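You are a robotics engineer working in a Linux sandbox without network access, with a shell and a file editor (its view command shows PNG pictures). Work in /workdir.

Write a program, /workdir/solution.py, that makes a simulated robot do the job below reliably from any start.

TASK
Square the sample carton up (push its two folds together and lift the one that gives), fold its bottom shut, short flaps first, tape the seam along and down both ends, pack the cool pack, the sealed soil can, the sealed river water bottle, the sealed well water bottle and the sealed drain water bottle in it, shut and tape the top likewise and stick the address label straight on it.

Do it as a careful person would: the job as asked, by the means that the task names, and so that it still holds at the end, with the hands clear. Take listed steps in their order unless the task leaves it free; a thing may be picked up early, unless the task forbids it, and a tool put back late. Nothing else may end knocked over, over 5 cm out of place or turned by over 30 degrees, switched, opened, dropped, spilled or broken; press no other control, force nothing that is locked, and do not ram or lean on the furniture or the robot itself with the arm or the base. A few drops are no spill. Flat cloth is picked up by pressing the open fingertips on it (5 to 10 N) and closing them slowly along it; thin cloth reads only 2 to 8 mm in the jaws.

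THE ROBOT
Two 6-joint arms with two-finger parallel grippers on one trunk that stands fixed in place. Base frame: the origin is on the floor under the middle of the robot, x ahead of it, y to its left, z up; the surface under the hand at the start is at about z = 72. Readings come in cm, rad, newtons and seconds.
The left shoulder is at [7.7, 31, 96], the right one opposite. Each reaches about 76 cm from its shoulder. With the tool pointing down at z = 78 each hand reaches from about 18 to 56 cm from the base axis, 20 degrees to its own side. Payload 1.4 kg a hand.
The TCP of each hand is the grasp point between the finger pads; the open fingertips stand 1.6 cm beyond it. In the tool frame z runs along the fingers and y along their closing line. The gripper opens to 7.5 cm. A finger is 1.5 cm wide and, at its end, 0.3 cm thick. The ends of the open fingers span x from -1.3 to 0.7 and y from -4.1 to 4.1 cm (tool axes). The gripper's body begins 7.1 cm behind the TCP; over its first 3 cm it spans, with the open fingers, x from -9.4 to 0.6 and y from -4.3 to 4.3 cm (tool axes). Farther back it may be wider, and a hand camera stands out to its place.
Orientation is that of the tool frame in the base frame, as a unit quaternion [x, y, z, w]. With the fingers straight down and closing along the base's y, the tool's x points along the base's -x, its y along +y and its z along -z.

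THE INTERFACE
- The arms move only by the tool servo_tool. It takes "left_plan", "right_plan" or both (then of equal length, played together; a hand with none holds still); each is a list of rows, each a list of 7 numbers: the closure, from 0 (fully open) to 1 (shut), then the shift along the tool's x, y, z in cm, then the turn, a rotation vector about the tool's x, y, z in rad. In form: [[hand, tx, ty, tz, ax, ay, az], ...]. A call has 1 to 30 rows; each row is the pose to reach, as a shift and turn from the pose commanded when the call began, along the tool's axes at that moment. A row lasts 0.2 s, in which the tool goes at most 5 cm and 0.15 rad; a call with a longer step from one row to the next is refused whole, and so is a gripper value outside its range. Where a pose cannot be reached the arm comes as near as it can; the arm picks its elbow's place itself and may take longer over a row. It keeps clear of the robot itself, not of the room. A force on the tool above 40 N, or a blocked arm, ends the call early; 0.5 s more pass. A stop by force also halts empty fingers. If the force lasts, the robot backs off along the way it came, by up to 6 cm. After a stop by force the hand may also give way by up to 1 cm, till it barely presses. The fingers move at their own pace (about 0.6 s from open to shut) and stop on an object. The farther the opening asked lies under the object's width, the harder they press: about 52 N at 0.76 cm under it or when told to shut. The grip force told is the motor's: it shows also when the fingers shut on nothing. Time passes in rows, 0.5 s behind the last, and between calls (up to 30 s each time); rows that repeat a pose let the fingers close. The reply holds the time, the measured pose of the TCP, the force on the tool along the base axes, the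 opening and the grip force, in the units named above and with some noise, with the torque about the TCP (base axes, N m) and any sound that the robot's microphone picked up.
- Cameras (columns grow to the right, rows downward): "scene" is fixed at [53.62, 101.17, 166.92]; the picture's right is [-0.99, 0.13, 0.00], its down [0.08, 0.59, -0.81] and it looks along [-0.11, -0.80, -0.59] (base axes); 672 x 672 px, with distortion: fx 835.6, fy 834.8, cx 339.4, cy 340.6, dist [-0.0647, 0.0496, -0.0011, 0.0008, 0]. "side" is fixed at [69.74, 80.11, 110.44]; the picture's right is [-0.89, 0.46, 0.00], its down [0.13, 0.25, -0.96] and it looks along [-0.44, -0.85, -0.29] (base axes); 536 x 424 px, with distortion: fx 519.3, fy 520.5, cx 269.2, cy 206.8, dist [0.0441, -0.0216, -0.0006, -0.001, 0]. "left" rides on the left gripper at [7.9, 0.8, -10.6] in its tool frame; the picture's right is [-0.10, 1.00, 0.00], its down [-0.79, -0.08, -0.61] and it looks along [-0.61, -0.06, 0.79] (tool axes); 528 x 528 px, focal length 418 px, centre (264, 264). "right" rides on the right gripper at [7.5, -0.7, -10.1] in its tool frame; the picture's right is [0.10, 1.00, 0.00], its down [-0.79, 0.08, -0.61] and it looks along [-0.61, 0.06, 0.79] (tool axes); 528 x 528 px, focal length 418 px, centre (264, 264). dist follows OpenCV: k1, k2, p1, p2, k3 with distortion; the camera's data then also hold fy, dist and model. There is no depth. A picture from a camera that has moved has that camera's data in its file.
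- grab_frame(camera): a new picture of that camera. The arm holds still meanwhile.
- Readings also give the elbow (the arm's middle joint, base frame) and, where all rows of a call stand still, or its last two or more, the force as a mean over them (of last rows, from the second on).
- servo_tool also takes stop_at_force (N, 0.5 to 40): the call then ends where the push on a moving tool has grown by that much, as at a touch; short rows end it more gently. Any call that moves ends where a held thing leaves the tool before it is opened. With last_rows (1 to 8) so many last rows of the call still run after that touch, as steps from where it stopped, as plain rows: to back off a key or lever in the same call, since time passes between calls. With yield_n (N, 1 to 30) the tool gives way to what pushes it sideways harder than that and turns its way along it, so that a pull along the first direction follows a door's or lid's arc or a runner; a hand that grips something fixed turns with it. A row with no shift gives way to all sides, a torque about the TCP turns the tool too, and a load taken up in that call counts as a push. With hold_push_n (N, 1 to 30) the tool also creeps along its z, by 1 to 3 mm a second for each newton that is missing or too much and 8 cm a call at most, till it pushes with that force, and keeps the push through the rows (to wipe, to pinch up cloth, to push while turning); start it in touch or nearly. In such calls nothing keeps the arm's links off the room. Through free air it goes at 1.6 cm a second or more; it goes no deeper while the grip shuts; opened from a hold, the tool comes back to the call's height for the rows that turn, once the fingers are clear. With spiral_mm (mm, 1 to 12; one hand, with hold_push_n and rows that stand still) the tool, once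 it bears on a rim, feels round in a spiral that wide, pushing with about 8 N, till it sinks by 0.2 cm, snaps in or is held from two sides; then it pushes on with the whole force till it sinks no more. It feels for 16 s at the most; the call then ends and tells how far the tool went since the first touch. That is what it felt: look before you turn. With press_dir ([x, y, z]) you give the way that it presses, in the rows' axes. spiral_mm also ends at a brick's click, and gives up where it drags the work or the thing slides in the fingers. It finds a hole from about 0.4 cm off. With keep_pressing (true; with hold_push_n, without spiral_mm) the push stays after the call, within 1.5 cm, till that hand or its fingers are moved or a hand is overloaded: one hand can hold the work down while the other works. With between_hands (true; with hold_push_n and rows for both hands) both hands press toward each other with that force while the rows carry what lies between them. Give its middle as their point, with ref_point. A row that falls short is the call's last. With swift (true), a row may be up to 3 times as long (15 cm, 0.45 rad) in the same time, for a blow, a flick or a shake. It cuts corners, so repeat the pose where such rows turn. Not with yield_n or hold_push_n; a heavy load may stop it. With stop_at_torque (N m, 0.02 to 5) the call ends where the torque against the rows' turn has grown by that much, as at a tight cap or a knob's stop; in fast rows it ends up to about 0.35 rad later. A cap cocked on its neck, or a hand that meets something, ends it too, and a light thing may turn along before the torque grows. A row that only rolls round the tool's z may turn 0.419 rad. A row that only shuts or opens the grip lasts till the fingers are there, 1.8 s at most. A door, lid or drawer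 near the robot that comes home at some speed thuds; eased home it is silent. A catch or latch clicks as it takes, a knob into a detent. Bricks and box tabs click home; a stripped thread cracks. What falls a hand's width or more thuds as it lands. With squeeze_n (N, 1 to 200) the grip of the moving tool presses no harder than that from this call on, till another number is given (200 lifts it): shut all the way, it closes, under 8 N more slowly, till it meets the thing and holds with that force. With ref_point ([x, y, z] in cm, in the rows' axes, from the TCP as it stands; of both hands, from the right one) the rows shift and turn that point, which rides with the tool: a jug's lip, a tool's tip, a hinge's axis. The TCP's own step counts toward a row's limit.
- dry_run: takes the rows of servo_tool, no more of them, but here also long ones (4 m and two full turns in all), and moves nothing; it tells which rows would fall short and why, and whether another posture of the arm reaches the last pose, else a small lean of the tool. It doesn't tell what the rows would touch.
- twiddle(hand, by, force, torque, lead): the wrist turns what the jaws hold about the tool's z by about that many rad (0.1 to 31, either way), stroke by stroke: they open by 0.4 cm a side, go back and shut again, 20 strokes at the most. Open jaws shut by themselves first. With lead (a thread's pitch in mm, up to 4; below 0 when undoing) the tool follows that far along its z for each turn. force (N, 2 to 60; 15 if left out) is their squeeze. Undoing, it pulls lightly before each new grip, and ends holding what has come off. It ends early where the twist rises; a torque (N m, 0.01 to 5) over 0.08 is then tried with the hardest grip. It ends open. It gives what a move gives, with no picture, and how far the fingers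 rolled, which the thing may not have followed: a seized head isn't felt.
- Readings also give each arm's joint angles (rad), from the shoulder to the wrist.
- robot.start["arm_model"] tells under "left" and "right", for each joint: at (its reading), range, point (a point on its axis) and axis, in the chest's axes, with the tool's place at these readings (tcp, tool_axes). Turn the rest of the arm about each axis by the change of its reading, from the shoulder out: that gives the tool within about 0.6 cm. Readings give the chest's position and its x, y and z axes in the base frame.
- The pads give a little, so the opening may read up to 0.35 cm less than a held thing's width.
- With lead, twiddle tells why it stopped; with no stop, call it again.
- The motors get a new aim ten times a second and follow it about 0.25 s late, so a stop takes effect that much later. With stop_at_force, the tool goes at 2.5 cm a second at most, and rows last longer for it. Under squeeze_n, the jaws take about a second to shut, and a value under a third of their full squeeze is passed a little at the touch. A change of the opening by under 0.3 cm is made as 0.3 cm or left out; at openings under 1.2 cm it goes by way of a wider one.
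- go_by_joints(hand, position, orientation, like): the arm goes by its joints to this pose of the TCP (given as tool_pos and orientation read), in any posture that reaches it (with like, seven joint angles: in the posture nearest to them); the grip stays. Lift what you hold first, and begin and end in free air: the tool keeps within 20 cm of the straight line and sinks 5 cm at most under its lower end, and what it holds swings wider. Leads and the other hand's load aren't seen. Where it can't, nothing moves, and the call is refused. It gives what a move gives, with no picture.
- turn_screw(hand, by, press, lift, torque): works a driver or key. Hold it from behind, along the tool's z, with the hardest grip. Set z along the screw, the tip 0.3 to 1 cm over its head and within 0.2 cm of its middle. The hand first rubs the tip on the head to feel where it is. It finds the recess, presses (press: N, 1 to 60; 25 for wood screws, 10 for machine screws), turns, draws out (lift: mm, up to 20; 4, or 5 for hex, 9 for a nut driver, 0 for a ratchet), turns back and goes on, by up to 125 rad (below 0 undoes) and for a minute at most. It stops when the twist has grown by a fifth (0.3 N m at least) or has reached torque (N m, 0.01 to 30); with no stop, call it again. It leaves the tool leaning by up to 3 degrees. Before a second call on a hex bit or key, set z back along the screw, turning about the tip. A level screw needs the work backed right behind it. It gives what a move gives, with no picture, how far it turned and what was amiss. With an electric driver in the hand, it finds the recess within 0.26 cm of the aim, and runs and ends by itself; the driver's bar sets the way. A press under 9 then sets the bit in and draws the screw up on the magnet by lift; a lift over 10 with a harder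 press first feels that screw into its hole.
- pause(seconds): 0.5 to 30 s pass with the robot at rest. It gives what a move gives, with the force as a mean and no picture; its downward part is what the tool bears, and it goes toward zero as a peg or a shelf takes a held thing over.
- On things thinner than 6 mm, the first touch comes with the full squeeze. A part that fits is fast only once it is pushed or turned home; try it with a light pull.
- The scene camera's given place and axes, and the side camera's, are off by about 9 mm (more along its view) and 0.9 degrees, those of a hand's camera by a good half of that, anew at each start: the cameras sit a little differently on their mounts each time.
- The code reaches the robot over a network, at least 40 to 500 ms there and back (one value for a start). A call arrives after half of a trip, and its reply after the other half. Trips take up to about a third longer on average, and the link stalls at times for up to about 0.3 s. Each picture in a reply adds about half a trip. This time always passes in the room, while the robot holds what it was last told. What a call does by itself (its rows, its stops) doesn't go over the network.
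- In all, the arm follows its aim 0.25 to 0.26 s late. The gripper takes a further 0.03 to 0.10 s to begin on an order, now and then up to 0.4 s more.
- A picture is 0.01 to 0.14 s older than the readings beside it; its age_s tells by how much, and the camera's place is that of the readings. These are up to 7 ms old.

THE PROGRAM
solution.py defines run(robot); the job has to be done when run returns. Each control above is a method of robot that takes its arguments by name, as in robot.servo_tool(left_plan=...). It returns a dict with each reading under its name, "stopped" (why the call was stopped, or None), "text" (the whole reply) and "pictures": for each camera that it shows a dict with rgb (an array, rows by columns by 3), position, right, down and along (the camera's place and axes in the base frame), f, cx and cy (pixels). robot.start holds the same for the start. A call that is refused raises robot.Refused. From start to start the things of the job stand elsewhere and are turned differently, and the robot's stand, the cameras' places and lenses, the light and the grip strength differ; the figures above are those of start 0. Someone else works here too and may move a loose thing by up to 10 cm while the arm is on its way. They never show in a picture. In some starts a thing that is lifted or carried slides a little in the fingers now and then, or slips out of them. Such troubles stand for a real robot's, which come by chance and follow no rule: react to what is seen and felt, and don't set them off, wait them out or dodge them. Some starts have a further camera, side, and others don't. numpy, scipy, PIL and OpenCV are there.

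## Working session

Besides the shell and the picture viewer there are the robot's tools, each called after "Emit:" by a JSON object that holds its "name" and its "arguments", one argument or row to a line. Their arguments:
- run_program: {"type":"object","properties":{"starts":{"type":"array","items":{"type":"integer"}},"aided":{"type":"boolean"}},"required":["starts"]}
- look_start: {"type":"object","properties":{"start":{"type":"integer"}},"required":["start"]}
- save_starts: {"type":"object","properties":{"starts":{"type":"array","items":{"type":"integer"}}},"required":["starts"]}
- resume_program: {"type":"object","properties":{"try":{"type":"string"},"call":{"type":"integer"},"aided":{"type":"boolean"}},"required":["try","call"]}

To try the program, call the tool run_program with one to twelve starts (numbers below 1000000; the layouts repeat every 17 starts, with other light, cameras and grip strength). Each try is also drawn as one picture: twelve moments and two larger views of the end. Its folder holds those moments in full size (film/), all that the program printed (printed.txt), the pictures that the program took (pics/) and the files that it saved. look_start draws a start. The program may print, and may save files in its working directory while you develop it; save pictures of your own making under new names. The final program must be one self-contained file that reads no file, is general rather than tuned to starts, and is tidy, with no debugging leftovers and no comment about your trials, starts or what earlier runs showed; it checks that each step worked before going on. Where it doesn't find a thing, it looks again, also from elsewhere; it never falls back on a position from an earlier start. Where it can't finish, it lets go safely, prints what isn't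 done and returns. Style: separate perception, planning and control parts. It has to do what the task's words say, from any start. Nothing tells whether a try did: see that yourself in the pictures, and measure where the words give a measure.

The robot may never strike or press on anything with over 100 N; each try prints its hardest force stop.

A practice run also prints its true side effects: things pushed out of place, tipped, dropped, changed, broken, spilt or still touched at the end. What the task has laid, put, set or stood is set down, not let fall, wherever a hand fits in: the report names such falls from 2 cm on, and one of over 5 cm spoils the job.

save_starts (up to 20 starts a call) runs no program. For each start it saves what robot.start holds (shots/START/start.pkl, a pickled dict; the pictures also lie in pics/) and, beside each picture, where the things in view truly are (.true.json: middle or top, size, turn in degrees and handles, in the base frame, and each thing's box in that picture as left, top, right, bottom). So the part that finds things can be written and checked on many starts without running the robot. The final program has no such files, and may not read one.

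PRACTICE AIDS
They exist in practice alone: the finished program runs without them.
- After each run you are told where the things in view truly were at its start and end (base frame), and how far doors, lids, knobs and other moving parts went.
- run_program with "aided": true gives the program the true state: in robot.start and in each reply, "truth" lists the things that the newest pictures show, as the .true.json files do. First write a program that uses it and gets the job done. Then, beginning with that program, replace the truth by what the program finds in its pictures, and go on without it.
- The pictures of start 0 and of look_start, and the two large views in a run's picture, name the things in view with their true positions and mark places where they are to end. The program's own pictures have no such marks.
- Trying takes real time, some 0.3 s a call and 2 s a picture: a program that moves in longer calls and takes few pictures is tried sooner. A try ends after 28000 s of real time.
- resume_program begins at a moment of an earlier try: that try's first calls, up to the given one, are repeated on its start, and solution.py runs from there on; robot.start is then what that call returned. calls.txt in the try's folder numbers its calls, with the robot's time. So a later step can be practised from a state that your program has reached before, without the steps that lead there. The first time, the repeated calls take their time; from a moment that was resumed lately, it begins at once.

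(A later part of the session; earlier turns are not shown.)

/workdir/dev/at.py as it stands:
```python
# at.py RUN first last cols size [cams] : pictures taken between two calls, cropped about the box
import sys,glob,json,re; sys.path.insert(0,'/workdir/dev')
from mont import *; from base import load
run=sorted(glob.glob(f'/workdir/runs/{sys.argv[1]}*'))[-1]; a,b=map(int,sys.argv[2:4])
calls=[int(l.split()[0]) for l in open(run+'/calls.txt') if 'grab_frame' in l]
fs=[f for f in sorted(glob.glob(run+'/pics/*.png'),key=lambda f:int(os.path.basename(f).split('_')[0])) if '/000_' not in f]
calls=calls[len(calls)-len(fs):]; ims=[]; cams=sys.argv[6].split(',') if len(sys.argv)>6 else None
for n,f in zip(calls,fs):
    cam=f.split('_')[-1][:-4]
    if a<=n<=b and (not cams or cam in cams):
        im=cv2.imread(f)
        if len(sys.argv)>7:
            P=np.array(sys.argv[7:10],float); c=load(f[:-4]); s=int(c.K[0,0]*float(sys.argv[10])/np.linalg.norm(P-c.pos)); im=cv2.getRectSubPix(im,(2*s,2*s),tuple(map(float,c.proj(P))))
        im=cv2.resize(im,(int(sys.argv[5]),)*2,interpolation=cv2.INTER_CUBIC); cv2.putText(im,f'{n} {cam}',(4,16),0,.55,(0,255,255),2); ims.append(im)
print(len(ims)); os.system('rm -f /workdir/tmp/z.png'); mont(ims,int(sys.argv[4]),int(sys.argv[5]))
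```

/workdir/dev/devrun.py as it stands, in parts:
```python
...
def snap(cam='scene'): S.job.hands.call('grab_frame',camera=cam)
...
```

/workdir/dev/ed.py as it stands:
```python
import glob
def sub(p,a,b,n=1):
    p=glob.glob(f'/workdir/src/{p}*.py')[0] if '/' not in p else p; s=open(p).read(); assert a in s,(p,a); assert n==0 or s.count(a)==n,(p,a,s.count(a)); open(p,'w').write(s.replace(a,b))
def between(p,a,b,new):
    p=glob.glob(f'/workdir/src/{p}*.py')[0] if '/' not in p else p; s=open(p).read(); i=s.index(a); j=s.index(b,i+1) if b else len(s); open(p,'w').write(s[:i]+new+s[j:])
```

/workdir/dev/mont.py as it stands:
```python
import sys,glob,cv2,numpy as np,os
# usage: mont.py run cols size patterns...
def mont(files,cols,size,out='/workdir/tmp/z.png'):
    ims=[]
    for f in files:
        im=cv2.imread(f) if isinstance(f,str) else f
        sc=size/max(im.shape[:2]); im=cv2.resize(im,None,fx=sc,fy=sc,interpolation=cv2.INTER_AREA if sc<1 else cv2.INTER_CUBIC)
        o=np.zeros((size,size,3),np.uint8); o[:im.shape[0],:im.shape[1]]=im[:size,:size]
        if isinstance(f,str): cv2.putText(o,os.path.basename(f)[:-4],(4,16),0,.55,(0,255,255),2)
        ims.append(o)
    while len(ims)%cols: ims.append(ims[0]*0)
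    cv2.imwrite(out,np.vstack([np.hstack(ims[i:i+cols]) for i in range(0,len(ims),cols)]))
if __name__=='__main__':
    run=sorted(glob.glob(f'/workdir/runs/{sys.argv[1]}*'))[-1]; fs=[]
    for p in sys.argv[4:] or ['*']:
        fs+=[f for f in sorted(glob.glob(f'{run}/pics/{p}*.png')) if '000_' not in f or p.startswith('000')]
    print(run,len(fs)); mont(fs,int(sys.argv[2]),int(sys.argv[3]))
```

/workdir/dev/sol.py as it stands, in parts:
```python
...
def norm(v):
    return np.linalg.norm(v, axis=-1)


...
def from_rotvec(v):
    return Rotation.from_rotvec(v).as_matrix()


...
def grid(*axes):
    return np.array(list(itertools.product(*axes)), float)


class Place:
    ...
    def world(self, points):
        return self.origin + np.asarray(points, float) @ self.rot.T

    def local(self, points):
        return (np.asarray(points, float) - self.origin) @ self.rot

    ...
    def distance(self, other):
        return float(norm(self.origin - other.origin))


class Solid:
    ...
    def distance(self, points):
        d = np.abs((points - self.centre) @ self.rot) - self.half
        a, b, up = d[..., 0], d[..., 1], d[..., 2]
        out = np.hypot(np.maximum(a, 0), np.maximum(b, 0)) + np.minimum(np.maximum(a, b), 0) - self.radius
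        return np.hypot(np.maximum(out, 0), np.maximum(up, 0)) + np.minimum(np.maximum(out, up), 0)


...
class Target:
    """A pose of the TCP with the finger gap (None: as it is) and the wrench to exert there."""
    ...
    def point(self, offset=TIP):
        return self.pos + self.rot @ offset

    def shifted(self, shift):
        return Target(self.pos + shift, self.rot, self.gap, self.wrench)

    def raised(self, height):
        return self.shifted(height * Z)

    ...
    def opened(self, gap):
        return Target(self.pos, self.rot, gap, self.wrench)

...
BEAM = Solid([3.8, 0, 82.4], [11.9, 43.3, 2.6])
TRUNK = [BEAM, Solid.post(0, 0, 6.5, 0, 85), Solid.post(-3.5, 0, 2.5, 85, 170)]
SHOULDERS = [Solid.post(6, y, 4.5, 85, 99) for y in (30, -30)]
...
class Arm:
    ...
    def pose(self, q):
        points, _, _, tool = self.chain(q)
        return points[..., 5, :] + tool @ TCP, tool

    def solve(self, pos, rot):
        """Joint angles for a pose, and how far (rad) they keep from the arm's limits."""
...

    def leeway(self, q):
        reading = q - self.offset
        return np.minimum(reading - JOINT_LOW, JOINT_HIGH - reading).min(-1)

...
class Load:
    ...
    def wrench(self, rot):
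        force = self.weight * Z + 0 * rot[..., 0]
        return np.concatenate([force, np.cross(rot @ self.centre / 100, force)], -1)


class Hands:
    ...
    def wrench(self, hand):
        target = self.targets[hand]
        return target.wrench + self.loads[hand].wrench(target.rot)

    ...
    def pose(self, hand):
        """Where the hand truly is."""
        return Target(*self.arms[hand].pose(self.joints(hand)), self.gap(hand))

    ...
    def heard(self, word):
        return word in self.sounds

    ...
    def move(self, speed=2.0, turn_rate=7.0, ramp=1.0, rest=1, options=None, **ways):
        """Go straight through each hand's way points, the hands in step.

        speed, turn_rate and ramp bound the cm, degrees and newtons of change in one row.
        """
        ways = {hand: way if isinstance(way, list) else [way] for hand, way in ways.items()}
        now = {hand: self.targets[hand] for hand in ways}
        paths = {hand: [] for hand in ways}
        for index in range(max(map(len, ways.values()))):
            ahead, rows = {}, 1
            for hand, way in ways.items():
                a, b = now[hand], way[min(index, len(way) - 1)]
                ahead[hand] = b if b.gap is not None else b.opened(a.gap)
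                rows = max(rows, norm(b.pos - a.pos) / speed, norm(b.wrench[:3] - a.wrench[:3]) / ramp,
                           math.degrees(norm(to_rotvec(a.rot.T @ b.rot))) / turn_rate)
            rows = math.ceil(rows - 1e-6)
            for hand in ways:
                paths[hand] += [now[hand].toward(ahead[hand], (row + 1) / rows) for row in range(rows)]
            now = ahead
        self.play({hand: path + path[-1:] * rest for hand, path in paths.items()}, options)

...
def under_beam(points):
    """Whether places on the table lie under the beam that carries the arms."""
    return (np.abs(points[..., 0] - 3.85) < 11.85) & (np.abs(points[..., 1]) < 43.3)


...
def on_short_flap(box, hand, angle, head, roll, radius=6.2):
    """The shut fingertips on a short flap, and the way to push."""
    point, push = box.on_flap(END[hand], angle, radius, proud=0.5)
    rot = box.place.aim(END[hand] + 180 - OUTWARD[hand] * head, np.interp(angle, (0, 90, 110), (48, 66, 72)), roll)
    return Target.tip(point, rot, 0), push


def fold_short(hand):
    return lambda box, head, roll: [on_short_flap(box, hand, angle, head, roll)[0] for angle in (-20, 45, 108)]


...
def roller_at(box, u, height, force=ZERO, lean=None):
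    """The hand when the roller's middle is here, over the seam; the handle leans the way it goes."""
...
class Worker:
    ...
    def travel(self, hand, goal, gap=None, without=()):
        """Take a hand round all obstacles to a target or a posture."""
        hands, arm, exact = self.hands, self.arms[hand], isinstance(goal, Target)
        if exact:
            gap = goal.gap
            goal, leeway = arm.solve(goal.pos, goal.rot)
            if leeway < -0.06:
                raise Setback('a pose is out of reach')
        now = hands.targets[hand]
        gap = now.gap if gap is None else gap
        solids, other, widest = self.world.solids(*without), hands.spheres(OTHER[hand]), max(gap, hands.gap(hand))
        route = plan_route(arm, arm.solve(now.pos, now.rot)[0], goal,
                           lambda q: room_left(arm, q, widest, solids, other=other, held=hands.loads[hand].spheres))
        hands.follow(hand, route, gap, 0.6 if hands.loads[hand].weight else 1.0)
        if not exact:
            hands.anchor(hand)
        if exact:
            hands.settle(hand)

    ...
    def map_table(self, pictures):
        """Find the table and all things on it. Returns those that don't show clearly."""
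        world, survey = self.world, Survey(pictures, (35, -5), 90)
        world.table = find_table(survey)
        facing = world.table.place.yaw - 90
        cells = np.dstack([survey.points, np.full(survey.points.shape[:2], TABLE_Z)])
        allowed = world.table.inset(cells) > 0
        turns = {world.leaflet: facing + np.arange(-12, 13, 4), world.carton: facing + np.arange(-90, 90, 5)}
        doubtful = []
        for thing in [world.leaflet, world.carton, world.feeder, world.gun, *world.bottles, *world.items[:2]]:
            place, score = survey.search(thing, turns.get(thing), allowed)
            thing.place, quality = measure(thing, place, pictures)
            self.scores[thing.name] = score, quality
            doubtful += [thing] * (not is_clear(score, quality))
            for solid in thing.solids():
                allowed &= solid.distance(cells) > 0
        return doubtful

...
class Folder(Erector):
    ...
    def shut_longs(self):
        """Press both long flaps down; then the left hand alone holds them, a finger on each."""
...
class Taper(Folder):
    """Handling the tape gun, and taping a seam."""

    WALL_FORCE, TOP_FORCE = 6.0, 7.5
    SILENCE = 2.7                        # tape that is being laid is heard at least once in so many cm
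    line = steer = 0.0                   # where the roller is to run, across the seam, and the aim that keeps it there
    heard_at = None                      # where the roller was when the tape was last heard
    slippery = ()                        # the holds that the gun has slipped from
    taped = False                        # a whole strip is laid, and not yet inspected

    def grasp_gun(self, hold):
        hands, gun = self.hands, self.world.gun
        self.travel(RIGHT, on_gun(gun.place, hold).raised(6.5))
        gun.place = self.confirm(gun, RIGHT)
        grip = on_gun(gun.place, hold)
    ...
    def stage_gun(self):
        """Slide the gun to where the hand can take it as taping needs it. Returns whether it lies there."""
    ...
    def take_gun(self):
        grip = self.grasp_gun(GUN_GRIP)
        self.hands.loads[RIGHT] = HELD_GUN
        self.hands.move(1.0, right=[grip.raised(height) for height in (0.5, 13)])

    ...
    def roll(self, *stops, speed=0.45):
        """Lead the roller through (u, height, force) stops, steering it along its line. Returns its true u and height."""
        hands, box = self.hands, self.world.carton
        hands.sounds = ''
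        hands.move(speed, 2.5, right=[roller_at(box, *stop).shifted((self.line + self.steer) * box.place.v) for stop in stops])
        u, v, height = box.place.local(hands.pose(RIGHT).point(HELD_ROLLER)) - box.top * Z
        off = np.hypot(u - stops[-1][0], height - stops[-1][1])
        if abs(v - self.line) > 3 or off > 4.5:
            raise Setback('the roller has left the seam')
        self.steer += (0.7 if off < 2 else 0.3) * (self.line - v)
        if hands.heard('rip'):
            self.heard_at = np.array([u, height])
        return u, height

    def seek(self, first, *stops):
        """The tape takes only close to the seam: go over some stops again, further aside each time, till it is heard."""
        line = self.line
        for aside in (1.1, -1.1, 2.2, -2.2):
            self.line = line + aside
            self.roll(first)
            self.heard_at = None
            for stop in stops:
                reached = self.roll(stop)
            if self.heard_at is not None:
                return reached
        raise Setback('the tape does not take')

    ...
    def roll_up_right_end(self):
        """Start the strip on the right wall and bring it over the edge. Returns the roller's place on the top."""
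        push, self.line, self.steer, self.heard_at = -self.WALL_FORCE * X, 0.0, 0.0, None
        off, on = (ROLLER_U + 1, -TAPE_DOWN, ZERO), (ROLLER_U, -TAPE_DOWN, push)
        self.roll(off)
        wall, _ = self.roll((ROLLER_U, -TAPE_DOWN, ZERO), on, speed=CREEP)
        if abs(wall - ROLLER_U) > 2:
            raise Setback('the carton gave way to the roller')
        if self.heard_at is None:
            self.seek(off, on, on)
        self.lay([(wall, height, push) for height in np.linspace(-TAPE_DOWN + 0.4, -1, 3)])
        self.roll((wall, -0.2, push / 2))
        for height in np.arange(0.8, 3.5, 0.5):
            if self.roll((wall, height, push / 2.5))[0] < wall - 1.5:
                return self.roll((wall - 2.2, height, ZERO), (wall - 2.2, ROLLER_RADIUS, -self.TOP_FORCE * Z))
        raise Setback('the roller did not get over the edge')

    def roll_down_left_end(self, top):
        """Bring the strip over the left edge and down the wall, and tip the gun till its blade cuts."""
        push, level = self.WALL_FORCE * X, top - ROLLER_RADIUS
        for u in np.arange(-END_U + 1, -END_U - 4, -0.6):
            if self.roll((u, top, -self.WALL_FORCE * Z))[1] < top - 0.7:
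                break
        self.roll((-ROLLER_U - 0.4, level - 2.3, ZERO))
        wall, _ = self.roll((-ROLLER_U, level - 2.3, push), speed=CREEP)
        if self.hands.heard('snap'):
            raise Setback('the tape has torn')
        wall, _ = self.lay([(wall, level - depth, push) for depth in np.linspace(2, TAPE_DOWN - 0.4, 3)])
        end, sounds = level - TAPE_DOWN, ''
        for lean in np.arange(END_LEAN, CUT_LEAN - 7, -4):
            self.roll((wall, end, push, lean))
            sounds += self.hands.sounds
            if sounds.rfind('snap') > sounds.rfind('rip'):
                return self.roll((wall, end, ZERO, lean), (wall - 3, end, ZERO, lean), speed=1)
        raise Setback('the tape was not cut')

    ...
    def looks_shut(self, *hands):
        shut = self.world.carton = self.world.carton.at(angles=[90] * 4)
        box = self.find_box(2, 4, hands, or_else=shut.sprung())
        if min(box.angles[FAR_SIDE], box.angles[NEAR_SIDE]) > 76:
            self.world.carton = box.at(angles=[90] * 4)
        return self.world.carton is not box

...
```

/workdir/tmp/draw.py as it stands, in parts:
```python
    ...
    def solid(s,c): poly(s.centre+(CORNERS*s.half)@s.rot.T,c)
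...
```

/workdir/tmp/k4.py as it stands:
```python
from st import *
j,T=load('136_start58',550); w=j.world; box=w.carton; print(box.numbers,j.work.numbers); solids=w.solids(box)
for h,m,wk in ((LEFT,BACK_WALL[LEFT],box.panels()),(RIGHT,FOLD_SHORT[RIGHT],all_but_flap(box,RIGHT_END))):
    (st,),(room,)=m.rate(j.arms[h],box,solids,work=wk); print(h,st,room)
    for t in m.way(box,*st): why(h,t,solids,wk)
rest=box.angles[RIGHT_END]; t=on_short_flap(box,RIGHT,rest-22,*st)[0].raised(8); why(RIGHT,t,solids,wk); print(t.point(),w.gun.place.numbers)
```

```bash
cd /workdir; cat > tmp/tp2.py <<'EOF'
import re,glob,sys
for d in sorted(glob.glob('/workdir/runs/13[26]_start*')):
    L=open(d+'/log.txt').read().split('\n'); box=gun=bear=''; fl={}
    for i,l in enumerate(L):
        if l.startswith('   box'): box=l
        if 'find tape gun' in l: gun=l
        if 'bear_down' in l: bear=l
        if l.startswith('   T '): fl.update(re.findall(r'(\w\w)=(-?\d+)',l))
        if 'take_gun' in l:
            rolls=[x for x in L[i:i+60] if ' roll:' in x][:16]
            k=next((n for n,x in enumerate(rolls) if 'rip' in x),-1)
            b=re.findall(r'-?\d+\.\d*|nan',box.split('(')[0]); g=re.findall(r'-?\d+\.\d*',gun)
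            if len(rolls)>1: print(d[-2:],l.split()[0],'first rip',k,'| box',b[:4],'err',b[8:12],'gun',g[2],g[3:6],'|',rolls[0].split('roller')[1][:14],rolls[1].split('roller')[1][:14],bear.split('F')[-1],''.join(f'{k}{v} ' for k,v in fl.items() if k in('Bb','Fb','Rb','Lb'))if len(b)and l.split()[0]<'#5' else '')
EOF
python3 tmp/tp2.py | tr -d "'"
```

```text
36 #288 first rip 1 | box [41.1, -12.6, -57.7, 87.8] err [-0.1, 0.2, -0.7, 0.3] gun 354.5 [0.4, -0.1, 0.5] |  13.9,-0.0,-4.  13.3,0.0,-4.7 0,0,-14  Bb90 Lb89 Fb90 Rb89 
36 #644 first rip 1 | box [42.4, -11.5, -59.6, 90.7] err [0.1, 0.1, -0.6, 0.9] gun 353.1 [0.5, -0.1, 0.1] |  13.8,-0.2,-5.  13.1,0.2,-4.8 0,0,-12  
37 #293 first rip 6 | box [39.1, -21.1, -57.2, 87.5] err [0.8, -1.2, -1.2, 0.1] gun 355.5 [-0., -0.7, -1.5] |  13.9,-0.1,-5.  12.9,-0.2,-4. 0,0,-13  Bb90 Lb89 Rb88 Fb90 
37 #606 first rip 1 | box [39.7, -19.1, -56., 90.2] err [0.6, -1.4, -1., 0.1] gun 355.5 [-0.1, -0.7, -1.5] |  13.9,-0.3,-5.  13.0,-0.1,-5. 0,0,-12  
38 #290 first rip 1 | box [43., -18.9, -54.6, 88.4] err [-0.5, 1., 1.4, 0.2] gun 357.2 [0.4, 0.5, 1.2] |  14.0,-0.2,-5.  13.4,0.0,-4.8 0,0,-13  Bb90 Lb89 Fb90 Rb89 
43 #212 first rip 1 | box [43.2, -14.8, -55.5, 89.7] err [-0.9, -0.7, -0.5, 0.1] gun 39.9 [-0.8, -0.6, -0.1] |  13.9,-0.2,-4.  12.9,0.0,-5.0 0,0,-14  Bb90 Rb90 Lb90 Fb90 
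43 #578 first rip 1 | box [44.9, -14.4, -61.7, 91.] err [-0.9, -1.1, -0.7, 0.7] gun 38.3 [-0.8, -0.7, -0.7] |  13.9,-0.2,-5.  12.8,-0.1,-5. 0,0,-12  
48 #246 first rip 1 | box [43., -16.3, -56.1, 88.4] err [-0.7, 0., -0.1, -0.4] gun 354.2 [-0.5, -0.3, 0.2] |  13.8,-0.1,-5.  12.8,-0.1,-5. 0,0,-14  Bb90 Rb89 Lb89 Fb90 
48 #613 first rip 1 | box [43.6, -15.8, -60.1, 90.5] err [-1., -0., -0.1, 0.1] gun 354. [-0.7, -0.2, 0.] |  13.7,-0.3,-4.  12.9,-0.0,-5. 0,0,-12  
51 #344 first rip 1 | box [41.6, -18.7, -51.8, 89.] err [-0.2, 0.2, 1.2, 0.9] gun 344.7 [-0.7, -0.2, 1.7] |  13.9,-0.1,-5.  13.4,-0.0,-4. 0,0,-13  Bb90 Lb89 Fb90 Rb89 
51 #673 first rip 1 | box [43.4, -17.8, -61.6, 90.9] err [-0.3, -0.1, -0.6, 1.2] gun 345. [-0.6, -0.2, 2.] |  13.9,-0.2,-5.  13.1,-0.1,-4. 0,0,-12  
55 #254 first rip 1 | box [42.1, -16.6, -56.8, 87.6] err [-0.5, 0.9, 2.2, -0.7] gun 357.7 [0.1, 0.4, 0.7] |  13.8,-0.2,-5.  13.2,0.0,-4.8 0,0,-14  Bb90 Rb90 Lb89 Fb90 
55 #634 first rip 1 | box [43.9, -16.5, -59., 90.3] err [-0.8, 0.9, 1., 0.6] gun 358. [0.5, 0.3, 2.] |  13.9,-0.2,-5.  13.1,0.1,-4.8 0,0,-12  
57 #232 first rip 1 | box [41.1, -19.4, -57.2, 92.1] err [0.4, -0.1, -0.2, 3.3] gun 276.3 [1.2, -0.1, 2.3] |  14.0,-0.1,-5.  12.8,0.1,-4.8 0,0,-13  Bb90 Lb89 Fb90 Rb90 
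57 #647 first rip 1 | box [41.8, -17.7, -61.8, 92.8] err [0.3, -0.2, 0.2, 2.3] gun 274.9 [1.5, -0., 0.9] |  14.0,-0.3,-5.  12.8,0.1,-4.9 0,0,-12  
58 #231 first rip 1 | box [39.2, -10.2, -58., 88.6] err [0.3, 0.7, -1., 0.3] gun 43.9 [-0.2, 0.9, -0.1] |  14.1,0.0,-4.7  13.6,-0.0,-4. 0,0,-15  Bb89 Lb89 Fb90 Rb90 
62 #312 first rip -1 | box [41.4, -12.7, -52.7, 88.5] err [-1.1, 0.1, 0.3, -0.3] gun 338.1 [-1.7, -0.2, 0.1] |  14.1,-0.3,-5.  13.4,0.1,-4.8 0,0,-14  Bb90 Lb89 Fb90 Rb90 
62 #375 first rip -1 | box [40.5, -11.3, -47.1, 87.6] err [-0.9, -0.2, 0.9, -0.5] gun 338.1 [-1.8, -0.1, 0.1] |  13.9,-0.1,-5.  13.2,-0.0,-5. 0,0,-15  Bb90 Lb89 Fb90 Rb90 
62 #438 first rip -1 | box [39.5, -9.9, -46., 87.4] err [-0.9, 0.1, -0., -0.6] gun 338.6 [-1.8, 0.2, -0.4] |  13.9,-0.1,-5.  13.3,-0.1,-5. 0,0,-15  Bb90 Lb89 Fb90 Rb90 
62 #503 first rip -1 | box [38.3, -8.5, -41.3, 86.2] err [-0.9, -0.2, 1.7, -1.6] gun 339.9 [-1.8, -0.1, 0.9] |  13.8,-0.2,-5.  13.0,0.0,-4.9 0,0,-15  
64 #276 first rip 1 | box [41.4, -17.2, -55.1, 86.7] err [1., 0.4, 2.9, -0.7] gun 363. [1.7, 0., 2.] |  14.0,-0.2,-5.  12.9,0.0,-4.9 0,0,-14  Bb90 Lb89 Fb90 Rb89 
65 #261 first rip -1 | box [43., -15.7, -54.5, 88.4] err [-1., 0., -0.5, -0.4] gun 356.8 [-0.8, -0.3, -1.2] |  13.7,-0.2,-5.  13.1,0.1,-5.0 0,0,-14  Bb90 Rb89 Lb89 Fb90 
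65 #325 first rip 1 | box [41.8, -13.1, -50.8, 89.1] err [-0.9, -0.1, -0.8, 1.1] gun 356.9 [-1., -0.3, -1.1] |  13.8,-0.1,-5.  13.1,-0.2,-5. 0,0,-14  Bb90 Rb89 Lb89 Fb90 
65 #737 first rip 1 | box [44.5, -15.6, -61.5, 90.7] err [-1.1, -0.1, -0.5, 0.4] gun 356.6 [-0.9, -0.1, -0.4] |  13.8,-0.2,-5.  13.1,-0.1,-4. 0,0,-12  
66 #233 first rip 1 | box [43.3, -18.3, -57., 90.4] err [-1.3, 0.8, 0., 1.6] gun 27.1 [-0.1, 1.3, 2.1] |  13.9,-0.2,-5.  12.9,0.0,-5.1 0,0,-13  Bb90 Rb89 Lb89 Fb90 
67 #272 first rip 1 | box [36.9, -21.5, -58.6, 89.9] err [-0.8, -0.5, -1.6, 2.2] gun 332.1 [-1.8, 0.5, -0.9] |  14.0,-0.0,-4.  12.9,0.0,-4.8 0,0,-13  Bb90 Rb89 Lb89 Fb90 
67 #646 first rip 1 | box [38.4, -19.7, -57.5, 90.4] err [-1., -0.4, -0.5, 0.1] gun 333.4 [-1.5, 0.2, -0.6] |  13.7,-0.2,-5.  13.0,0.0,-4.9 0,0,-12  
69 #272 first rip 1 | box [38.6, -14.2, -64., 90.8] err [-0., -0.1, -1., 1.7] gun 352.2 [0.5, -0.4, 1.2] |  13.9,0.1,-4.6  12.7,0.1,-4.6 0,0,-15  Bb88 Lb90 Rb90 Fb90 
69 #611 first rip 1 | box [40.7, -16.2, -62.3, 92.5] err [-0.3, -0.3, -0.3, 2.7] gun 352.5 [0.7, -0.8, 1.5] |  13.9,-0.1,-5.  12.6,-0.1,-5. 0,0,-12  
```

```bash
cd /workdir; sed -n 262,312p src/f_motions.py; python3 dev/at.py 136_start62 329 330 1 900 scene 50 -23 88 22
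```

```text
    holds = [Target(GUN_GRIP.pos - back * X, rot, GUN_GRIP.gap) for back in range(9)]
    roll = Solid.post(*ROLL[:2], 5.35, -GUN_MID, GUN_MID)
    return [hold for hold in holds if clearance(hand_spheres(hold.pos, rot, hold.gap), HAND[:, 3], [roll]) > 0.8][:1]


# Holds for sliding the gun on the table: by the handle, or by the roller with the blade between the fingers.
GUN_HOLDS = [hold for dip, rolls in ((90, (0,)), (75, (0, 180)), (60, (0,))) for head in (0, 180) for roll in rolls
             for hold in handle_hold(aim(head, dip, roll))] + [
    Target.tip(ROLLER + beyond * heading(BLADE_WAY) - below * Z, aim(BLADE_WAY, dip, 180), 2 * ROLLER_RADIUS + 2.2)
    for dip, beyond, below in ((108, 1.0, 0.9), (100, 1.4, 0.5), (94, 1.6, 0.3), (88, 1.7, 0.2))]
TAPE_DOWN = 4.7
START_LEAN, EDGE_LEAN, END_LEAN, CUT_LEAN = 10, 78, 54, 34
END_U = HALF_LENGTH + BOARD / 2
ROLLER_U = END_U + ROLLER_RADIUS
HANDOVER_U = 3.5                         # from here on the tape holds the flaps


def in_hand(grip, points):
    return (points - grip.pos) @ grip.rot


HELD_ROLLER = in_hand(GUN_GRIP, ROLLER)
HELD_GUN = Load(4.0, in_hand(GUN_GRIP, 2.5 * X), np.c_[in_hand(GUN_GRIP, GUN_SPHERES[:, :3]), GUN_SPHERES[:, 3]])


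def on_gun(place, hold):
    return Target(place.world(hold.pos + GUN_MID * Z), place.rot @ hold.rot, hold.gap)


def roller_at(box, u, height, force=ZERO, lean=None):
    """The hand when the roller's middle is here, over the seam; the handle leans the way it goes."""
    if lean is None:
        lean = np.interp(u, (-9, HANDOVER_U), (np.interp(height, (-TAPE_DOWN, -1), (END_LEAN, EDGE_LEAN)), START_LEAN))
    axes = box.place.rot @ np.array([sin(lean) * X - cos(lean) * Z, cos(lean) * X + sin(lean) * Z, -Y]).T
    target = Target.tip(box.place.at(u, 0, box.top + height), axes @ GUN_GRIP.rot, 0, HELD_ROLLER)
    return target.pushing(box.place.rot @ force, at=HELD_ROLLER)


def tape_seam(box):
    return [roller_at(box, *stop) for stop in (
        (ROLLER_U + 3, -TAPE_DOWN), (ROLLER_U, 4), (HANDOVER_U, 1), (-2, 1), (-7, 1), (-ROLLER_U, 1),
        (-ROLLER_U, -2), (-ROLLER_U, -TAPE_DOWN), (-ROLLER_U - 1, -TAPE_DOWN, ZERO, CUT_LEAN))]


def taping_spheres(arm, box):
    """The right arm and the gun on their way beyond the handover."""
    return swept_by(arm, [target.opened(HANDLE_WIDTH) for target in tape_seam(box)[2:]], HELD_GUN.spheres)


def pin_down(box, u, head, dip, roll):
    return [Target.tip(box.place.at(u, 5.8, box.top + height), box.place.aim(head, dip, roll), 0) for height in (4, 0)]
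1
```

View /workdir/tmp/z.png

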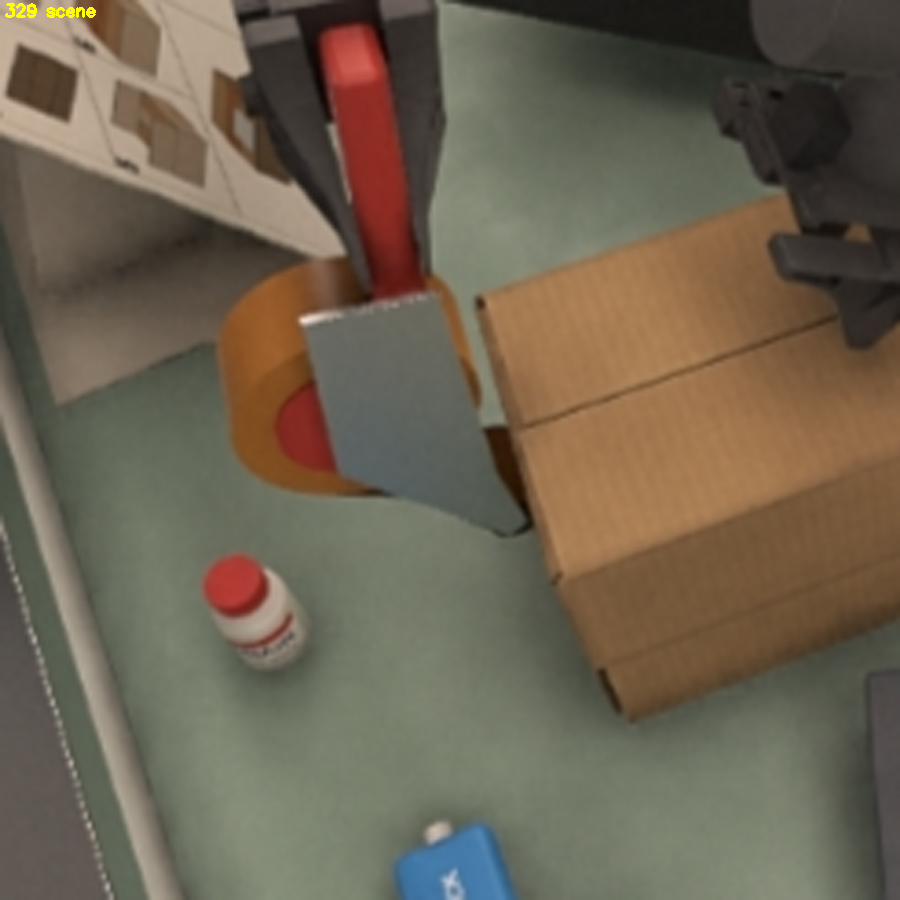

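```bash
cd /workdir/dev; cat > once.py <<'EOF'
S.watch=True
j.stage_gun(); j.shut_longs(); j.looks_shut(RIGHT); j.take_gun()
box=w.carton
j.travel(RIGHT, roller_at(box, ROLLER_U + 4, -TAPE_DOWN), without=(w.gun,))
j.line,j.steer,j.heard_at=0,0,None
for F,lean,h in ((6,10,0),(8.5,10,0),(6,4,0),(6,-2,0),(6,-10,0),(8.5,-10,0),(6,4,1.5)):
    j.roll((ROLLER_U+1,-TAPE_DOWN+h,ZERO,lean)); j.roll((ROLLER_U,-TAPE_DOWN+h,ZERO,lean),(ROLLER_U,-TAPE_DOWN+h,-F*X,lean),speed=CREEP); snap()
    g=S.last.get('tape gun'); say(F,lean,h,j.heard_at,g and {k:v for k,v in g.items() if k in('centre','yaw','tilt')}, f(box.place.local(hands.pose(RIGHT).point(HELD_ROLLER))-box.top*Z))
    if j.heard_at is not None: break
raise Done
EOF
```

```text
(no output)
```

Emit:
{"name": "resume_program", "arguments": {
  "try": "136_start62",
  "call": 288,
  "aided": true
}}

```text
start 62: the program ran to its end; ended at 682 s after 31 calls; force stops 0; side effects: pk carton back bottom is still touched; pk carton front bottom is still touched; pk gun is still touched; picture: runs/140_start62/film.png
truly, at the start (base frame, cm): sample carton middle [24.1, -18.0, 72.2], turned -130.0 degrees; cool pack middle [38.6, -0.6, 73.2], turned -144.0 degrees; sample carton inside top [20.6, -15.1, 80.3], turned -130.0 degrees; sealed soil can middle [51.6, 17.7, 73.6], turned 56.0 degrees; sealed river water bottle middle [35.0, 6.8, 75.8], turned -157.0 degrees; sealed well water bottle middle [37.0, 16.1, 75.8], turned -50.0 degrees; sealed drain water bottle middle [48.5, -13.4, 75.8], turned 138.0 degrees; address label middle [55.1, 6.1, 79.5], turned -159.0 degrees; sample carton left wall middle [26.3, -15.3, 72.8], turned to 2.0 degrees (shut 90.0, open 0.0); sample carton left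 top flap middle [33.0, -20.9, 72.8], turned to 0.0 degrees (shut 90.0, open 0.0); sample carton front top flap middle [31.0, -23.8, 72.2], turned to 0.0 degrees (shut 90.0, open 0.0); sample carton left bottom flap middle [19.6, -9.6, 72.8], turned to 0.0 degrees (shut 90.0, open 0.0); sample carton front bottom flap middle [17.1, -12.1, 72.2], turned to 0.0 degrees (shut 90.0, open 0.0); sample carton back wall middle [13.7, -30.2, 73.1], turned to 178.0 degrees (shut 90.0, open 0.0); sample carton back top flap middle [20.7, -36.1, 73.1], turned to 0.0 degrees (shut 90.0, open 0.0); sample carton back bottom flap middle [6.8, -24.3, 73.1], turned to 0.0 degrees (shut 90.0, open 0.0)
truly, at the end (base frame, cm): sample carton middle [35.5, -17.1, 85.1], turned -53.0 degrees; cool pack middle [68.2, -20.1, 73.2], turned -139.0 degrees; sample carton inside top [42.0, -12.2, 89.6], turned -53.0 degrees; sealed soil can middle [51.6, 17.7, 73.6], turned 56.0 degrees; sealed river water bottle middle [43.1, 20.4, 75.8], turned -157.0 degrees; sealed well water bottle middle [67.8, -10.6, 75.8], turned -32.0 degrees; sealed drain water bottle middle [56.5, -36.9, 75.8], turned 118.0 degrees; address label middle [55.1, 6.1, 79.5], turned -159.0 degrees; sample carton left bottom flap middle [37.5, -6.3, 89.8], turned to 90.0 degrees (shut 90.0, open 0.0); sample carton front bottom flap middle [38.8, -14.7, 90.2], turned to 90.3 degrees (shut 90.0, open 0.0); red tape gun middle [52.1, -24.9, 100.1], turned -27.0 degrees; sample carton back bottom flap middle [45.5, -10.0, 90.2], turned to 90.3 degrees (shut 90.0, open 0.0); sample carton left wall middle [35.1, -3.0, 85.1], turned to 88.6 degrees (shut 90.0, open 0.0); sample carton back wall middle [48.8, -7.5, 85.1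], turned to 91.4 degrees (shut 90.0, open 0.0); sample carton right bottom flap middle [46.8, -18.3, 89.8], turned to 90.0 degrees (shut 90.0, open 0.0); sample carton left top flap middle [35.1, -3.0, 76.4], turned to -0.6 degrees (shut 90.0, open 0.0)
truly, parts that move: sample carton left wall turns from 90 (shut) to 0 (open) degrees: 2 at the start, 2 to 119.7 on the way, 88.6 at the end; sample carton left top flap turns from 90 (shut) to 0 (open) degrees: 0 at the start, -0.6 to 0.1 on the way, -0.6 at the end; sample carton front top flap turns from 90 (shut) to 0 (open) degrees: 0 at the start, -2.9 to 2.9 on the way, 0.6 at the end; sample carton left bottom flap turns from 90 (shut) to 0 (open) degrees: 0 at the start, 0 to 138.6 on the way, 90 at the end; sample carton front bottom flap turns from 90 (shut) to 0 (open) degrees: 0 at the start, -13.1 to 90.3 on the way, 90.3 at the end; sample carton back wall turns from 90 (shut) to 0 (open) degrees: 178 at the start, 60.3 to 178 on the way, 91.4 at the end; sample carton back top flap turns from 90 (shut) to 0 (open) degrees: 0 at the start, 0 to 4.1 on the way, 0.5 at the end; sample carton back bottom flap turns from 90 (shut) to 0 (open) degrees: 0 at the start, -3.5 to 90.3 on the way, 90.3 at the end
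6 10 0 None {'centre': [52.4, -25.1, 100.3], 'yaw': -28.0, 'tilt': 94} 13.5,0.2,-4.8
8.5 10 0 [12.8 -4.9] {'centre': [52.1, -24.9, 100.1], 'yaw': -27.0, 'tilt': 94} 12.8,-0.1,-4.9
```

```bash
cd /workdir/dev; rm once.py; python3 - <<'EOF'
from ed import *
sub('n_',"""    heard_at = None  ""","""    firmness = 1.0                       # how much harder than usual the roller has to be pressed
    heard_at = None  """)
sub('n_',"""        hands.move(speed, 2.5, right=[roller_at(box, *stop).shifted((self.line + self.steer) * box.place.v) for stop in stops])
""","""        hands.move(speed, 2.5, right=[roller_at(box, u, height, self.firmness * force, *lean).shifted(
            (self.line + self.steer) * box.place.v) for u, height, force, *lean in stops])
""")
sub('n_','''        """The tape takes only close to the seam: go over some stops again, further aside each time, till it is heard."""
        line = self.line
        for aside in (1.1, -1.1, 2.2, -2.2):
''','''        """The tape takes only under a firm push close to the seam: go over some stops again till it is heard."""
        line, self.firmness = self.line, 1.42
        for aside in (0, 1.1, -1.1, 2.2, -2.2):
''')
sub('n_',"""        push, self.line, self.steer, self.heard_at = -self.WALL_FORCE * X, 0.0, 0.0, None
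""","""        push, self.line, self.steer, self.firmness, self.heard_at = -self.WALL_FORCE * X, 0.0, 0.0, 1.0, None
""")
sub('n_',"""        self.roll((wall, -0.2, push / 2))
""","""        self.firmness = 1.0
        self.roll((wall, -0.2, push / 2))
""")
sub('n_',"""        push, level = self.WALL_FORCE * X, top - ROLLER_RADIUS
""","""        push, level, self.firmness = self.WALL_FORCE * X, top - ROLLER_RADIUS, 1.0
""")
# reach
sub('b_robot','''    def leeway(self, q):''','''    def within_reach(self, target):
        """The target, tilted about its fingertips as little as it takes for the arm to get there."""
        if self.solve(target.pos, target.rot)[1] > 0:
            return target
        rots = from_rotvec(TILTS) @ target.rot
        leeway = self.solve(target.point() - rots @ TIP, rots)[1]
        return Target.tip(target.point(), rots[(10 * np.minimum(leeway, 0.02) - norm(TILTS)).argmax()], target.gap)

    def leeway(self, q):''')
sub('b_robot',"TRUNK = [","TILTS = np.radians(grid(*[(-20, -14, -9, -5, -2, 0, 2, 5, 9, 14, 20)] * 3))\nTRUNK = [")
sub('c_',"""                ahead[hand] = b if b.gap is not None else b.opened(a.gap)
""","""                if not b.wrench.any() and not self.loads[hand].weight:
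                    b = self.arms[hand].within_reach(b)
                ahead[hand] = b if b.gap is not None else b.opened(a.gap)
""")
sub('j_',"""            gap = goal.gap
            goal, leeway""","""            goal, gap = goal if hands.loads[hand].weight else arm.within_reach(goal), goal.gap
            goal, leeway""")
sub('f_',"""    return lambda box, head, roll: [on_short_flap(box, hand, angle, head, roll)[0] for angle in (-20, 45, 108)]""",
"""    return lambda box, head, roll: [on_short_flap(box, hand, angle, head, roll)[0].raised(up)
                                    for angle, up in ((-20, 5), (-20, 0), (45, 0), (108, 0))]""")
sub('j_',"allowed &= solid.distance(cells) > 0\n","allowed &= solid.distance(cells) > (5 if thing is world.gun else 0)\n            if thing is world.gun:\n                allowed &= ~under_beam(cells)\n")
EOF
grep -n "^TIP\|^TILTS\|^TCP" ../src/*.py; ./build; cd ../tmp; python3 k4.py; cat ../src/o_turn.py; ../dev/lq 136_start64 60 200 | head -32
```

```text
../src/a_geometry.py:175:TIP = np.array([0.1, 0.0, 1.6])          # the shut fingertips in the tool frame
../src/b_robot.py:12:TCP = np.array([4.4, 0, 16.63])                                     # from the wrist, in tool axes
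../src/b_robot.py:31:TILTS = np.radians(grid(*[(-20, -14, -9, -5, -2, 0, 2, 5, 9, 14, 20)] * 3))
[ 40.2  -9.4 -60.8  92.4  -0.   -0.5  48.    1. ] [ 40. -10. -60.]
left (0, 40, 60) 3.3076001956276615
     {'ik': 2.9} [ 44.   7. 156. -31.  77. -71.]
     {'work7@[-8.4  1.5 -5.2]': 1.8} [ 46.  18. 149. -36.  79. -69.]
right (40, -30) 2.8854685019891884
     {} [  -1.   21.   94.   57.   49. -107.]
     {} [  -1.   24.  101.   46.   49. -107.]
     {'work6@[-1.   3.  -7.6]': 2.4} [ 13.  18. 108.  39.  60. -93.]
     {'work6@[-1.   3.  -7.6]': 1.4} [ 22.  28. 108.  35.  74. -86.]
     {} [  -1.   20.   88.   64.   49. -107.]
[ 47.3 -22.1  95.5] [ 44.4 -35.5  44.3]


class Turner(Taper):
    """Turning the carton over between both hands."""

    SQUEEZE, CARTON_WEIGHT = 5.0, 1.0
    LAG = 1.5                            # how far the foot of the box trails the hand that sets it down

    def lay_on_side(self):
        """Lift the box between two fingertips, so that it swings from its flaps onto its far wall."""
        hands, box = self.hands, self.world.carton
        styles = {hand: self.style(TURN_OVER[hand], box, work=swing_of(box)) for hand in HANDS}

        def clamp(place, stop, off=0.0, squeeze=0.0, lift=0.0):
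            return {hand: pivot(place, hand, *stop, *styles[hand]).shifted(sign * off * place.u)
                    .pushing(lift * Z - sign * squeeze * place.u) for hand, sign in OUTWARD.items()}

        start, top, end = SWING
        self.approach(**clamp(box.place, start, off=4.5))
        self.confirm_box(*HANDS)
        hands.move(1.2, **clamp(box.place, start, off=1.5))
        hands.settle(*HANDS, within=0.3)
        hands.move(CREEP, **clamp(box.place, start))
        hands.move(ramp=0.7, **clamp(box.place, start, squeeze=self.SQUEEZE))
        for place, stop in ((box.place, top), (self.work, np.add(end, (0, 1)))):
            self.check_clamp()
            hands.move(0.5, 3, rest=3, **clamp(place, stop, squeeze=self.SQUEEZE, lift=self.CARTON_WEIGHT / 2))
        hands.move(CREEP, **clamp(self.work, np.add(end, (0, -0.3)), squeeze=self.SQUEEZE))
        hands.move(ramp=0.7, **clamp(self.work, end))
        felt = after_swing(self.work.moved(v=sum(map(hands.lag, HANDS)) @ self.work.v / 2))
        hands.move(0.8, **clamp(self.work, end, off=4.5))
        self.world.carton = felt
        seen = self.find_box(1, 2, or_else=[box])
        if not seen.lying:
            raise Setback('the carton has not swung round')
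        if seen.place.distance(felt.place) < 2:
            self.world.carton = seen.at(seen.place.toward(felt.place, 0.5))

    def set_upright(self):
        """Stand the lying box on its shut bottom at the work place."""
        lying, standing = self.world.carton, Box(self.work.moved(v=self.LAG), 90, on_flaps=False)
        self.park(LEFT)
        self.raise_by_flap(RIGHT, standing, *self.style(RAISE_BOX[RIGHT], (lying, standing)))
        if self.find_box(1, 6, or_else=[lying]).lying:
            raise Setback('the carton does not stand')

    def turn_over(self):
        if self.world.carton.on_flaps:
            self.lay_on_side()
        if self.world.carton.lying:
            self.set_upright()

    def centre_box(self):
        """Slide the upright box back to the work place, between a fingertip on each end wall."""
        hands = self.hands
        for _ in range(3):
            box = self.world.carton
            off = max(box.place.distance(self.work) / 2.2, abs(wrap(box.place.yaw - self.work.yaw)) / 7)
            if off < 1 or box.lying or box.on_flaps:
                return
            goal = box.at(box.place.toward(self.work, min(1, 2.5 / off)))
            styles = {hand: self.style(BACK_WALL[hand], box, work=box.panels()) for hand in HANDS}

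            def clamp(at, index, squeeze=0.0, drag=ZERO):
                return {hand: BACK_WALL[hand].way(at, *styles[hand])[index].pushing(drag - sign * squeeze * at.place.u)
                        for hand, sign in OUTWARD.items()}

            weight = self.CARTON_WEIGHT + sum(item.weight for item in self.world.packed)
            self.approach(**clamp(box, 0))
            hands.move(0.6, **clamp(box, 1))
            hands.move(ramp=0.7, **clamp(box, 1, self.SQUEEZE))
            self.check_clamp()
            self.world.carton = goal
            hands.move(0.5, 2, **clamp(goal, 1, self.SQUEEZE, 0.3 * weight * unit(goal.place.origin - box.place.origin + 1e-6)))
            hands.move(1.0, ramp=0.7, **{hand: [clamp(goal, 1)[hand], clamp(goal, 0)[hand]] for hand in HANDS})
            self.find_box(1, 3)

    def check_clamp(self):
        lag = self.hands.lag(RIGHT) - self.hands.lag(LEFT)
        if abs(lag @ self.world.carton.place.u) > 2.5 or norm(lag) > 4:
            raise Setback('the carton is not between the hands')
#290 roll:3110 R 46,-20,110 e0.0,-0.1,-0.0 a0 g2.2 F-0,1,-8 | roller 5.0,0.0,0.1  heard: rip
#291 roll:3110 R 45,-19,110 e0.1,-0.2,-0.0 a0 g2.2 F-0,1,-8 | roller 3.7,-0.0,0.1 
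#292 roll:3110 R 45,-19,110 e0.0,-0.1,0.0 a0 g2.2 F0,0,-10 | roller 3.6,-0.0,0.2 
#294 tape_seam:3189 L 44,-10,90 e0.2,-0.1,0.9 a1 g0.0 F0,0,-3 
#295 bear_down:769 L 44,-10,90 e0.1,-0.1,1.0 a1 g0.0 F0,0,-14 
#296 roll:3110 R 45,-19,110 e-0.0,-0.1,-0.0 a1 g2.2 F0,0,-8 | roller 3.6,-0.0,0.1 
#297 roll:3110 R 43,-16,110 e0.3,-0.5,-0.0 a1 g2.2 F0,0,-8 | roller 3.1,-0.1,0.2  heard: rip
#298 roll:3110 R 41,-13,109 e0.1,-0.5,-0.0 a2 g2.2 F0,0,-8 | roller 1.7,-0.2,0.2  heard: rip
#299 roll:3110 R 39,-10,108 e0.3,-0.6,-0.1 a2 g2.2 F0,0,-8 | roller 0.7,-0.2,0.3 
#300 roll:3110 R 37,-7,107 e0.1,-0.6,-0.3 a3 g2.2 F0,0,-8 | roller -0.6,-0.3,0.3  heard: rip
#301 roll:3110 R 35,-4,106 e0.2,-0.9,-0.3 a3 g2.2 F0,0,-8 | roller -1.8,-0.3,0.4 
#302 roll:3110 R 34,-1,104 e0.2,-0.9,-0.5 a4 g2.2 F0,0,-8 | roller -3.0,-0.3,0.4  heard: rip
#303 roll:3110 R 32,2,103 e0.2,-1.1,-0.5 a4 g2.2 F0,0,-8 | roller -4.3,-0.2,0.5  heard: rip
#304 roll:3110 R 31,4,101 e0.1,-0.9,-0.4 a3 g2.2 F0,0,-8 | roller -6.0,0.1,0.6  heard: rip
#305 roll:3110 R 29,6,98 e0.3,-0.9,-0.2 a3 g2.2 F0,0,-8 | roller -7.4,0.2,0.7 
#306 roll:3110 R 28,7,98 e0.2,-0.7,-0.2 a3 g2.2 F0,0,-8 | roller -9.0,0.2,0.7  heard: rip
#307 roll:3110 R 27,8,98 e0.1,-0.5,-0.3 a2 g2.2 F0,0,-6 | roller -10.3,0.3,0.8  heard: rip
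#308 roll:3110 R 27,8,98 e0.1,-0.3,-0.3 a2 g2.2 F0,0,-6 | roller -11.0,0.3,0.8 
#309 roll:3110 R 26,9,98 e-0.3,0.2,-1.3 a6 g2.2 F0,0,-6 | roller -13.3,0.6,-2.5 
#310 roll:3110 R 27,8,98 e0.1,0.1,-0.2 a0 g2.2 | roller -13.5,0.5,-3.0 
#311 roll:3110 R 26,8,98 e0.3,-0.3,-0.2 a1 g2.2 F3,-5,0 | roller -12.5,-0.2,-2.8  heard: rip
   T [33.6, -21.9, 85.1] yaw -57 tilt 90 |
#312 roll:3110 R 27,8,98 e0.2,-0.4,-0.2 a1 g2.2 F3,-5,0 | roller -12.0,-0.2,-2.5 
   T [34.3, -22.3, 85.1] yaw -55 tilt 90 |
#313 roll:3110 R 28,7,99 e0.2,-0.2,0.0 a1 g2.2 F3,-5,0 | roller -12.0,0.1,-3.4 
#314 roll:3110 R 28,5,99 e0.2,-0.3,0.1 a1 g2.2 F3,-5,0 | roller -12.0,0.0,-4.5 
#315 roll:3110 R 29,5,99 e0.2,-0.2,0.1 a1 g2.2 F3,-5,0 | roller -11.6,0.1,-5.0  heard: rip
   T [34.9, -22.7, 85.1] yaw -53 tilt 90 | Bt=-0
#316 roll:3110 R 29,4,100 e0.1,-0.2,-0.1 a1 g2.2 F3,-5,0 | roller -11.6,-0.0,-5.2 
#317 roll:3110 R 30,3,101 e0.1,-0.1,-0.2 a1 g2.2 F3,-5,0 | roller -11.7,0.1,-5.2 
#318 roll:3110 R 30,2,101 e0.2,-0.1,-0.2 a1 g2.2 F3,-5,0 | roller -11.6,0.0,-5.2 
#319 roll:3110 R 31,1,102 e0.0,0.0,-0.1 a1 g2.2 F3,-5,0 | roller -11.7,0.0,-5.2  heard: snap
```

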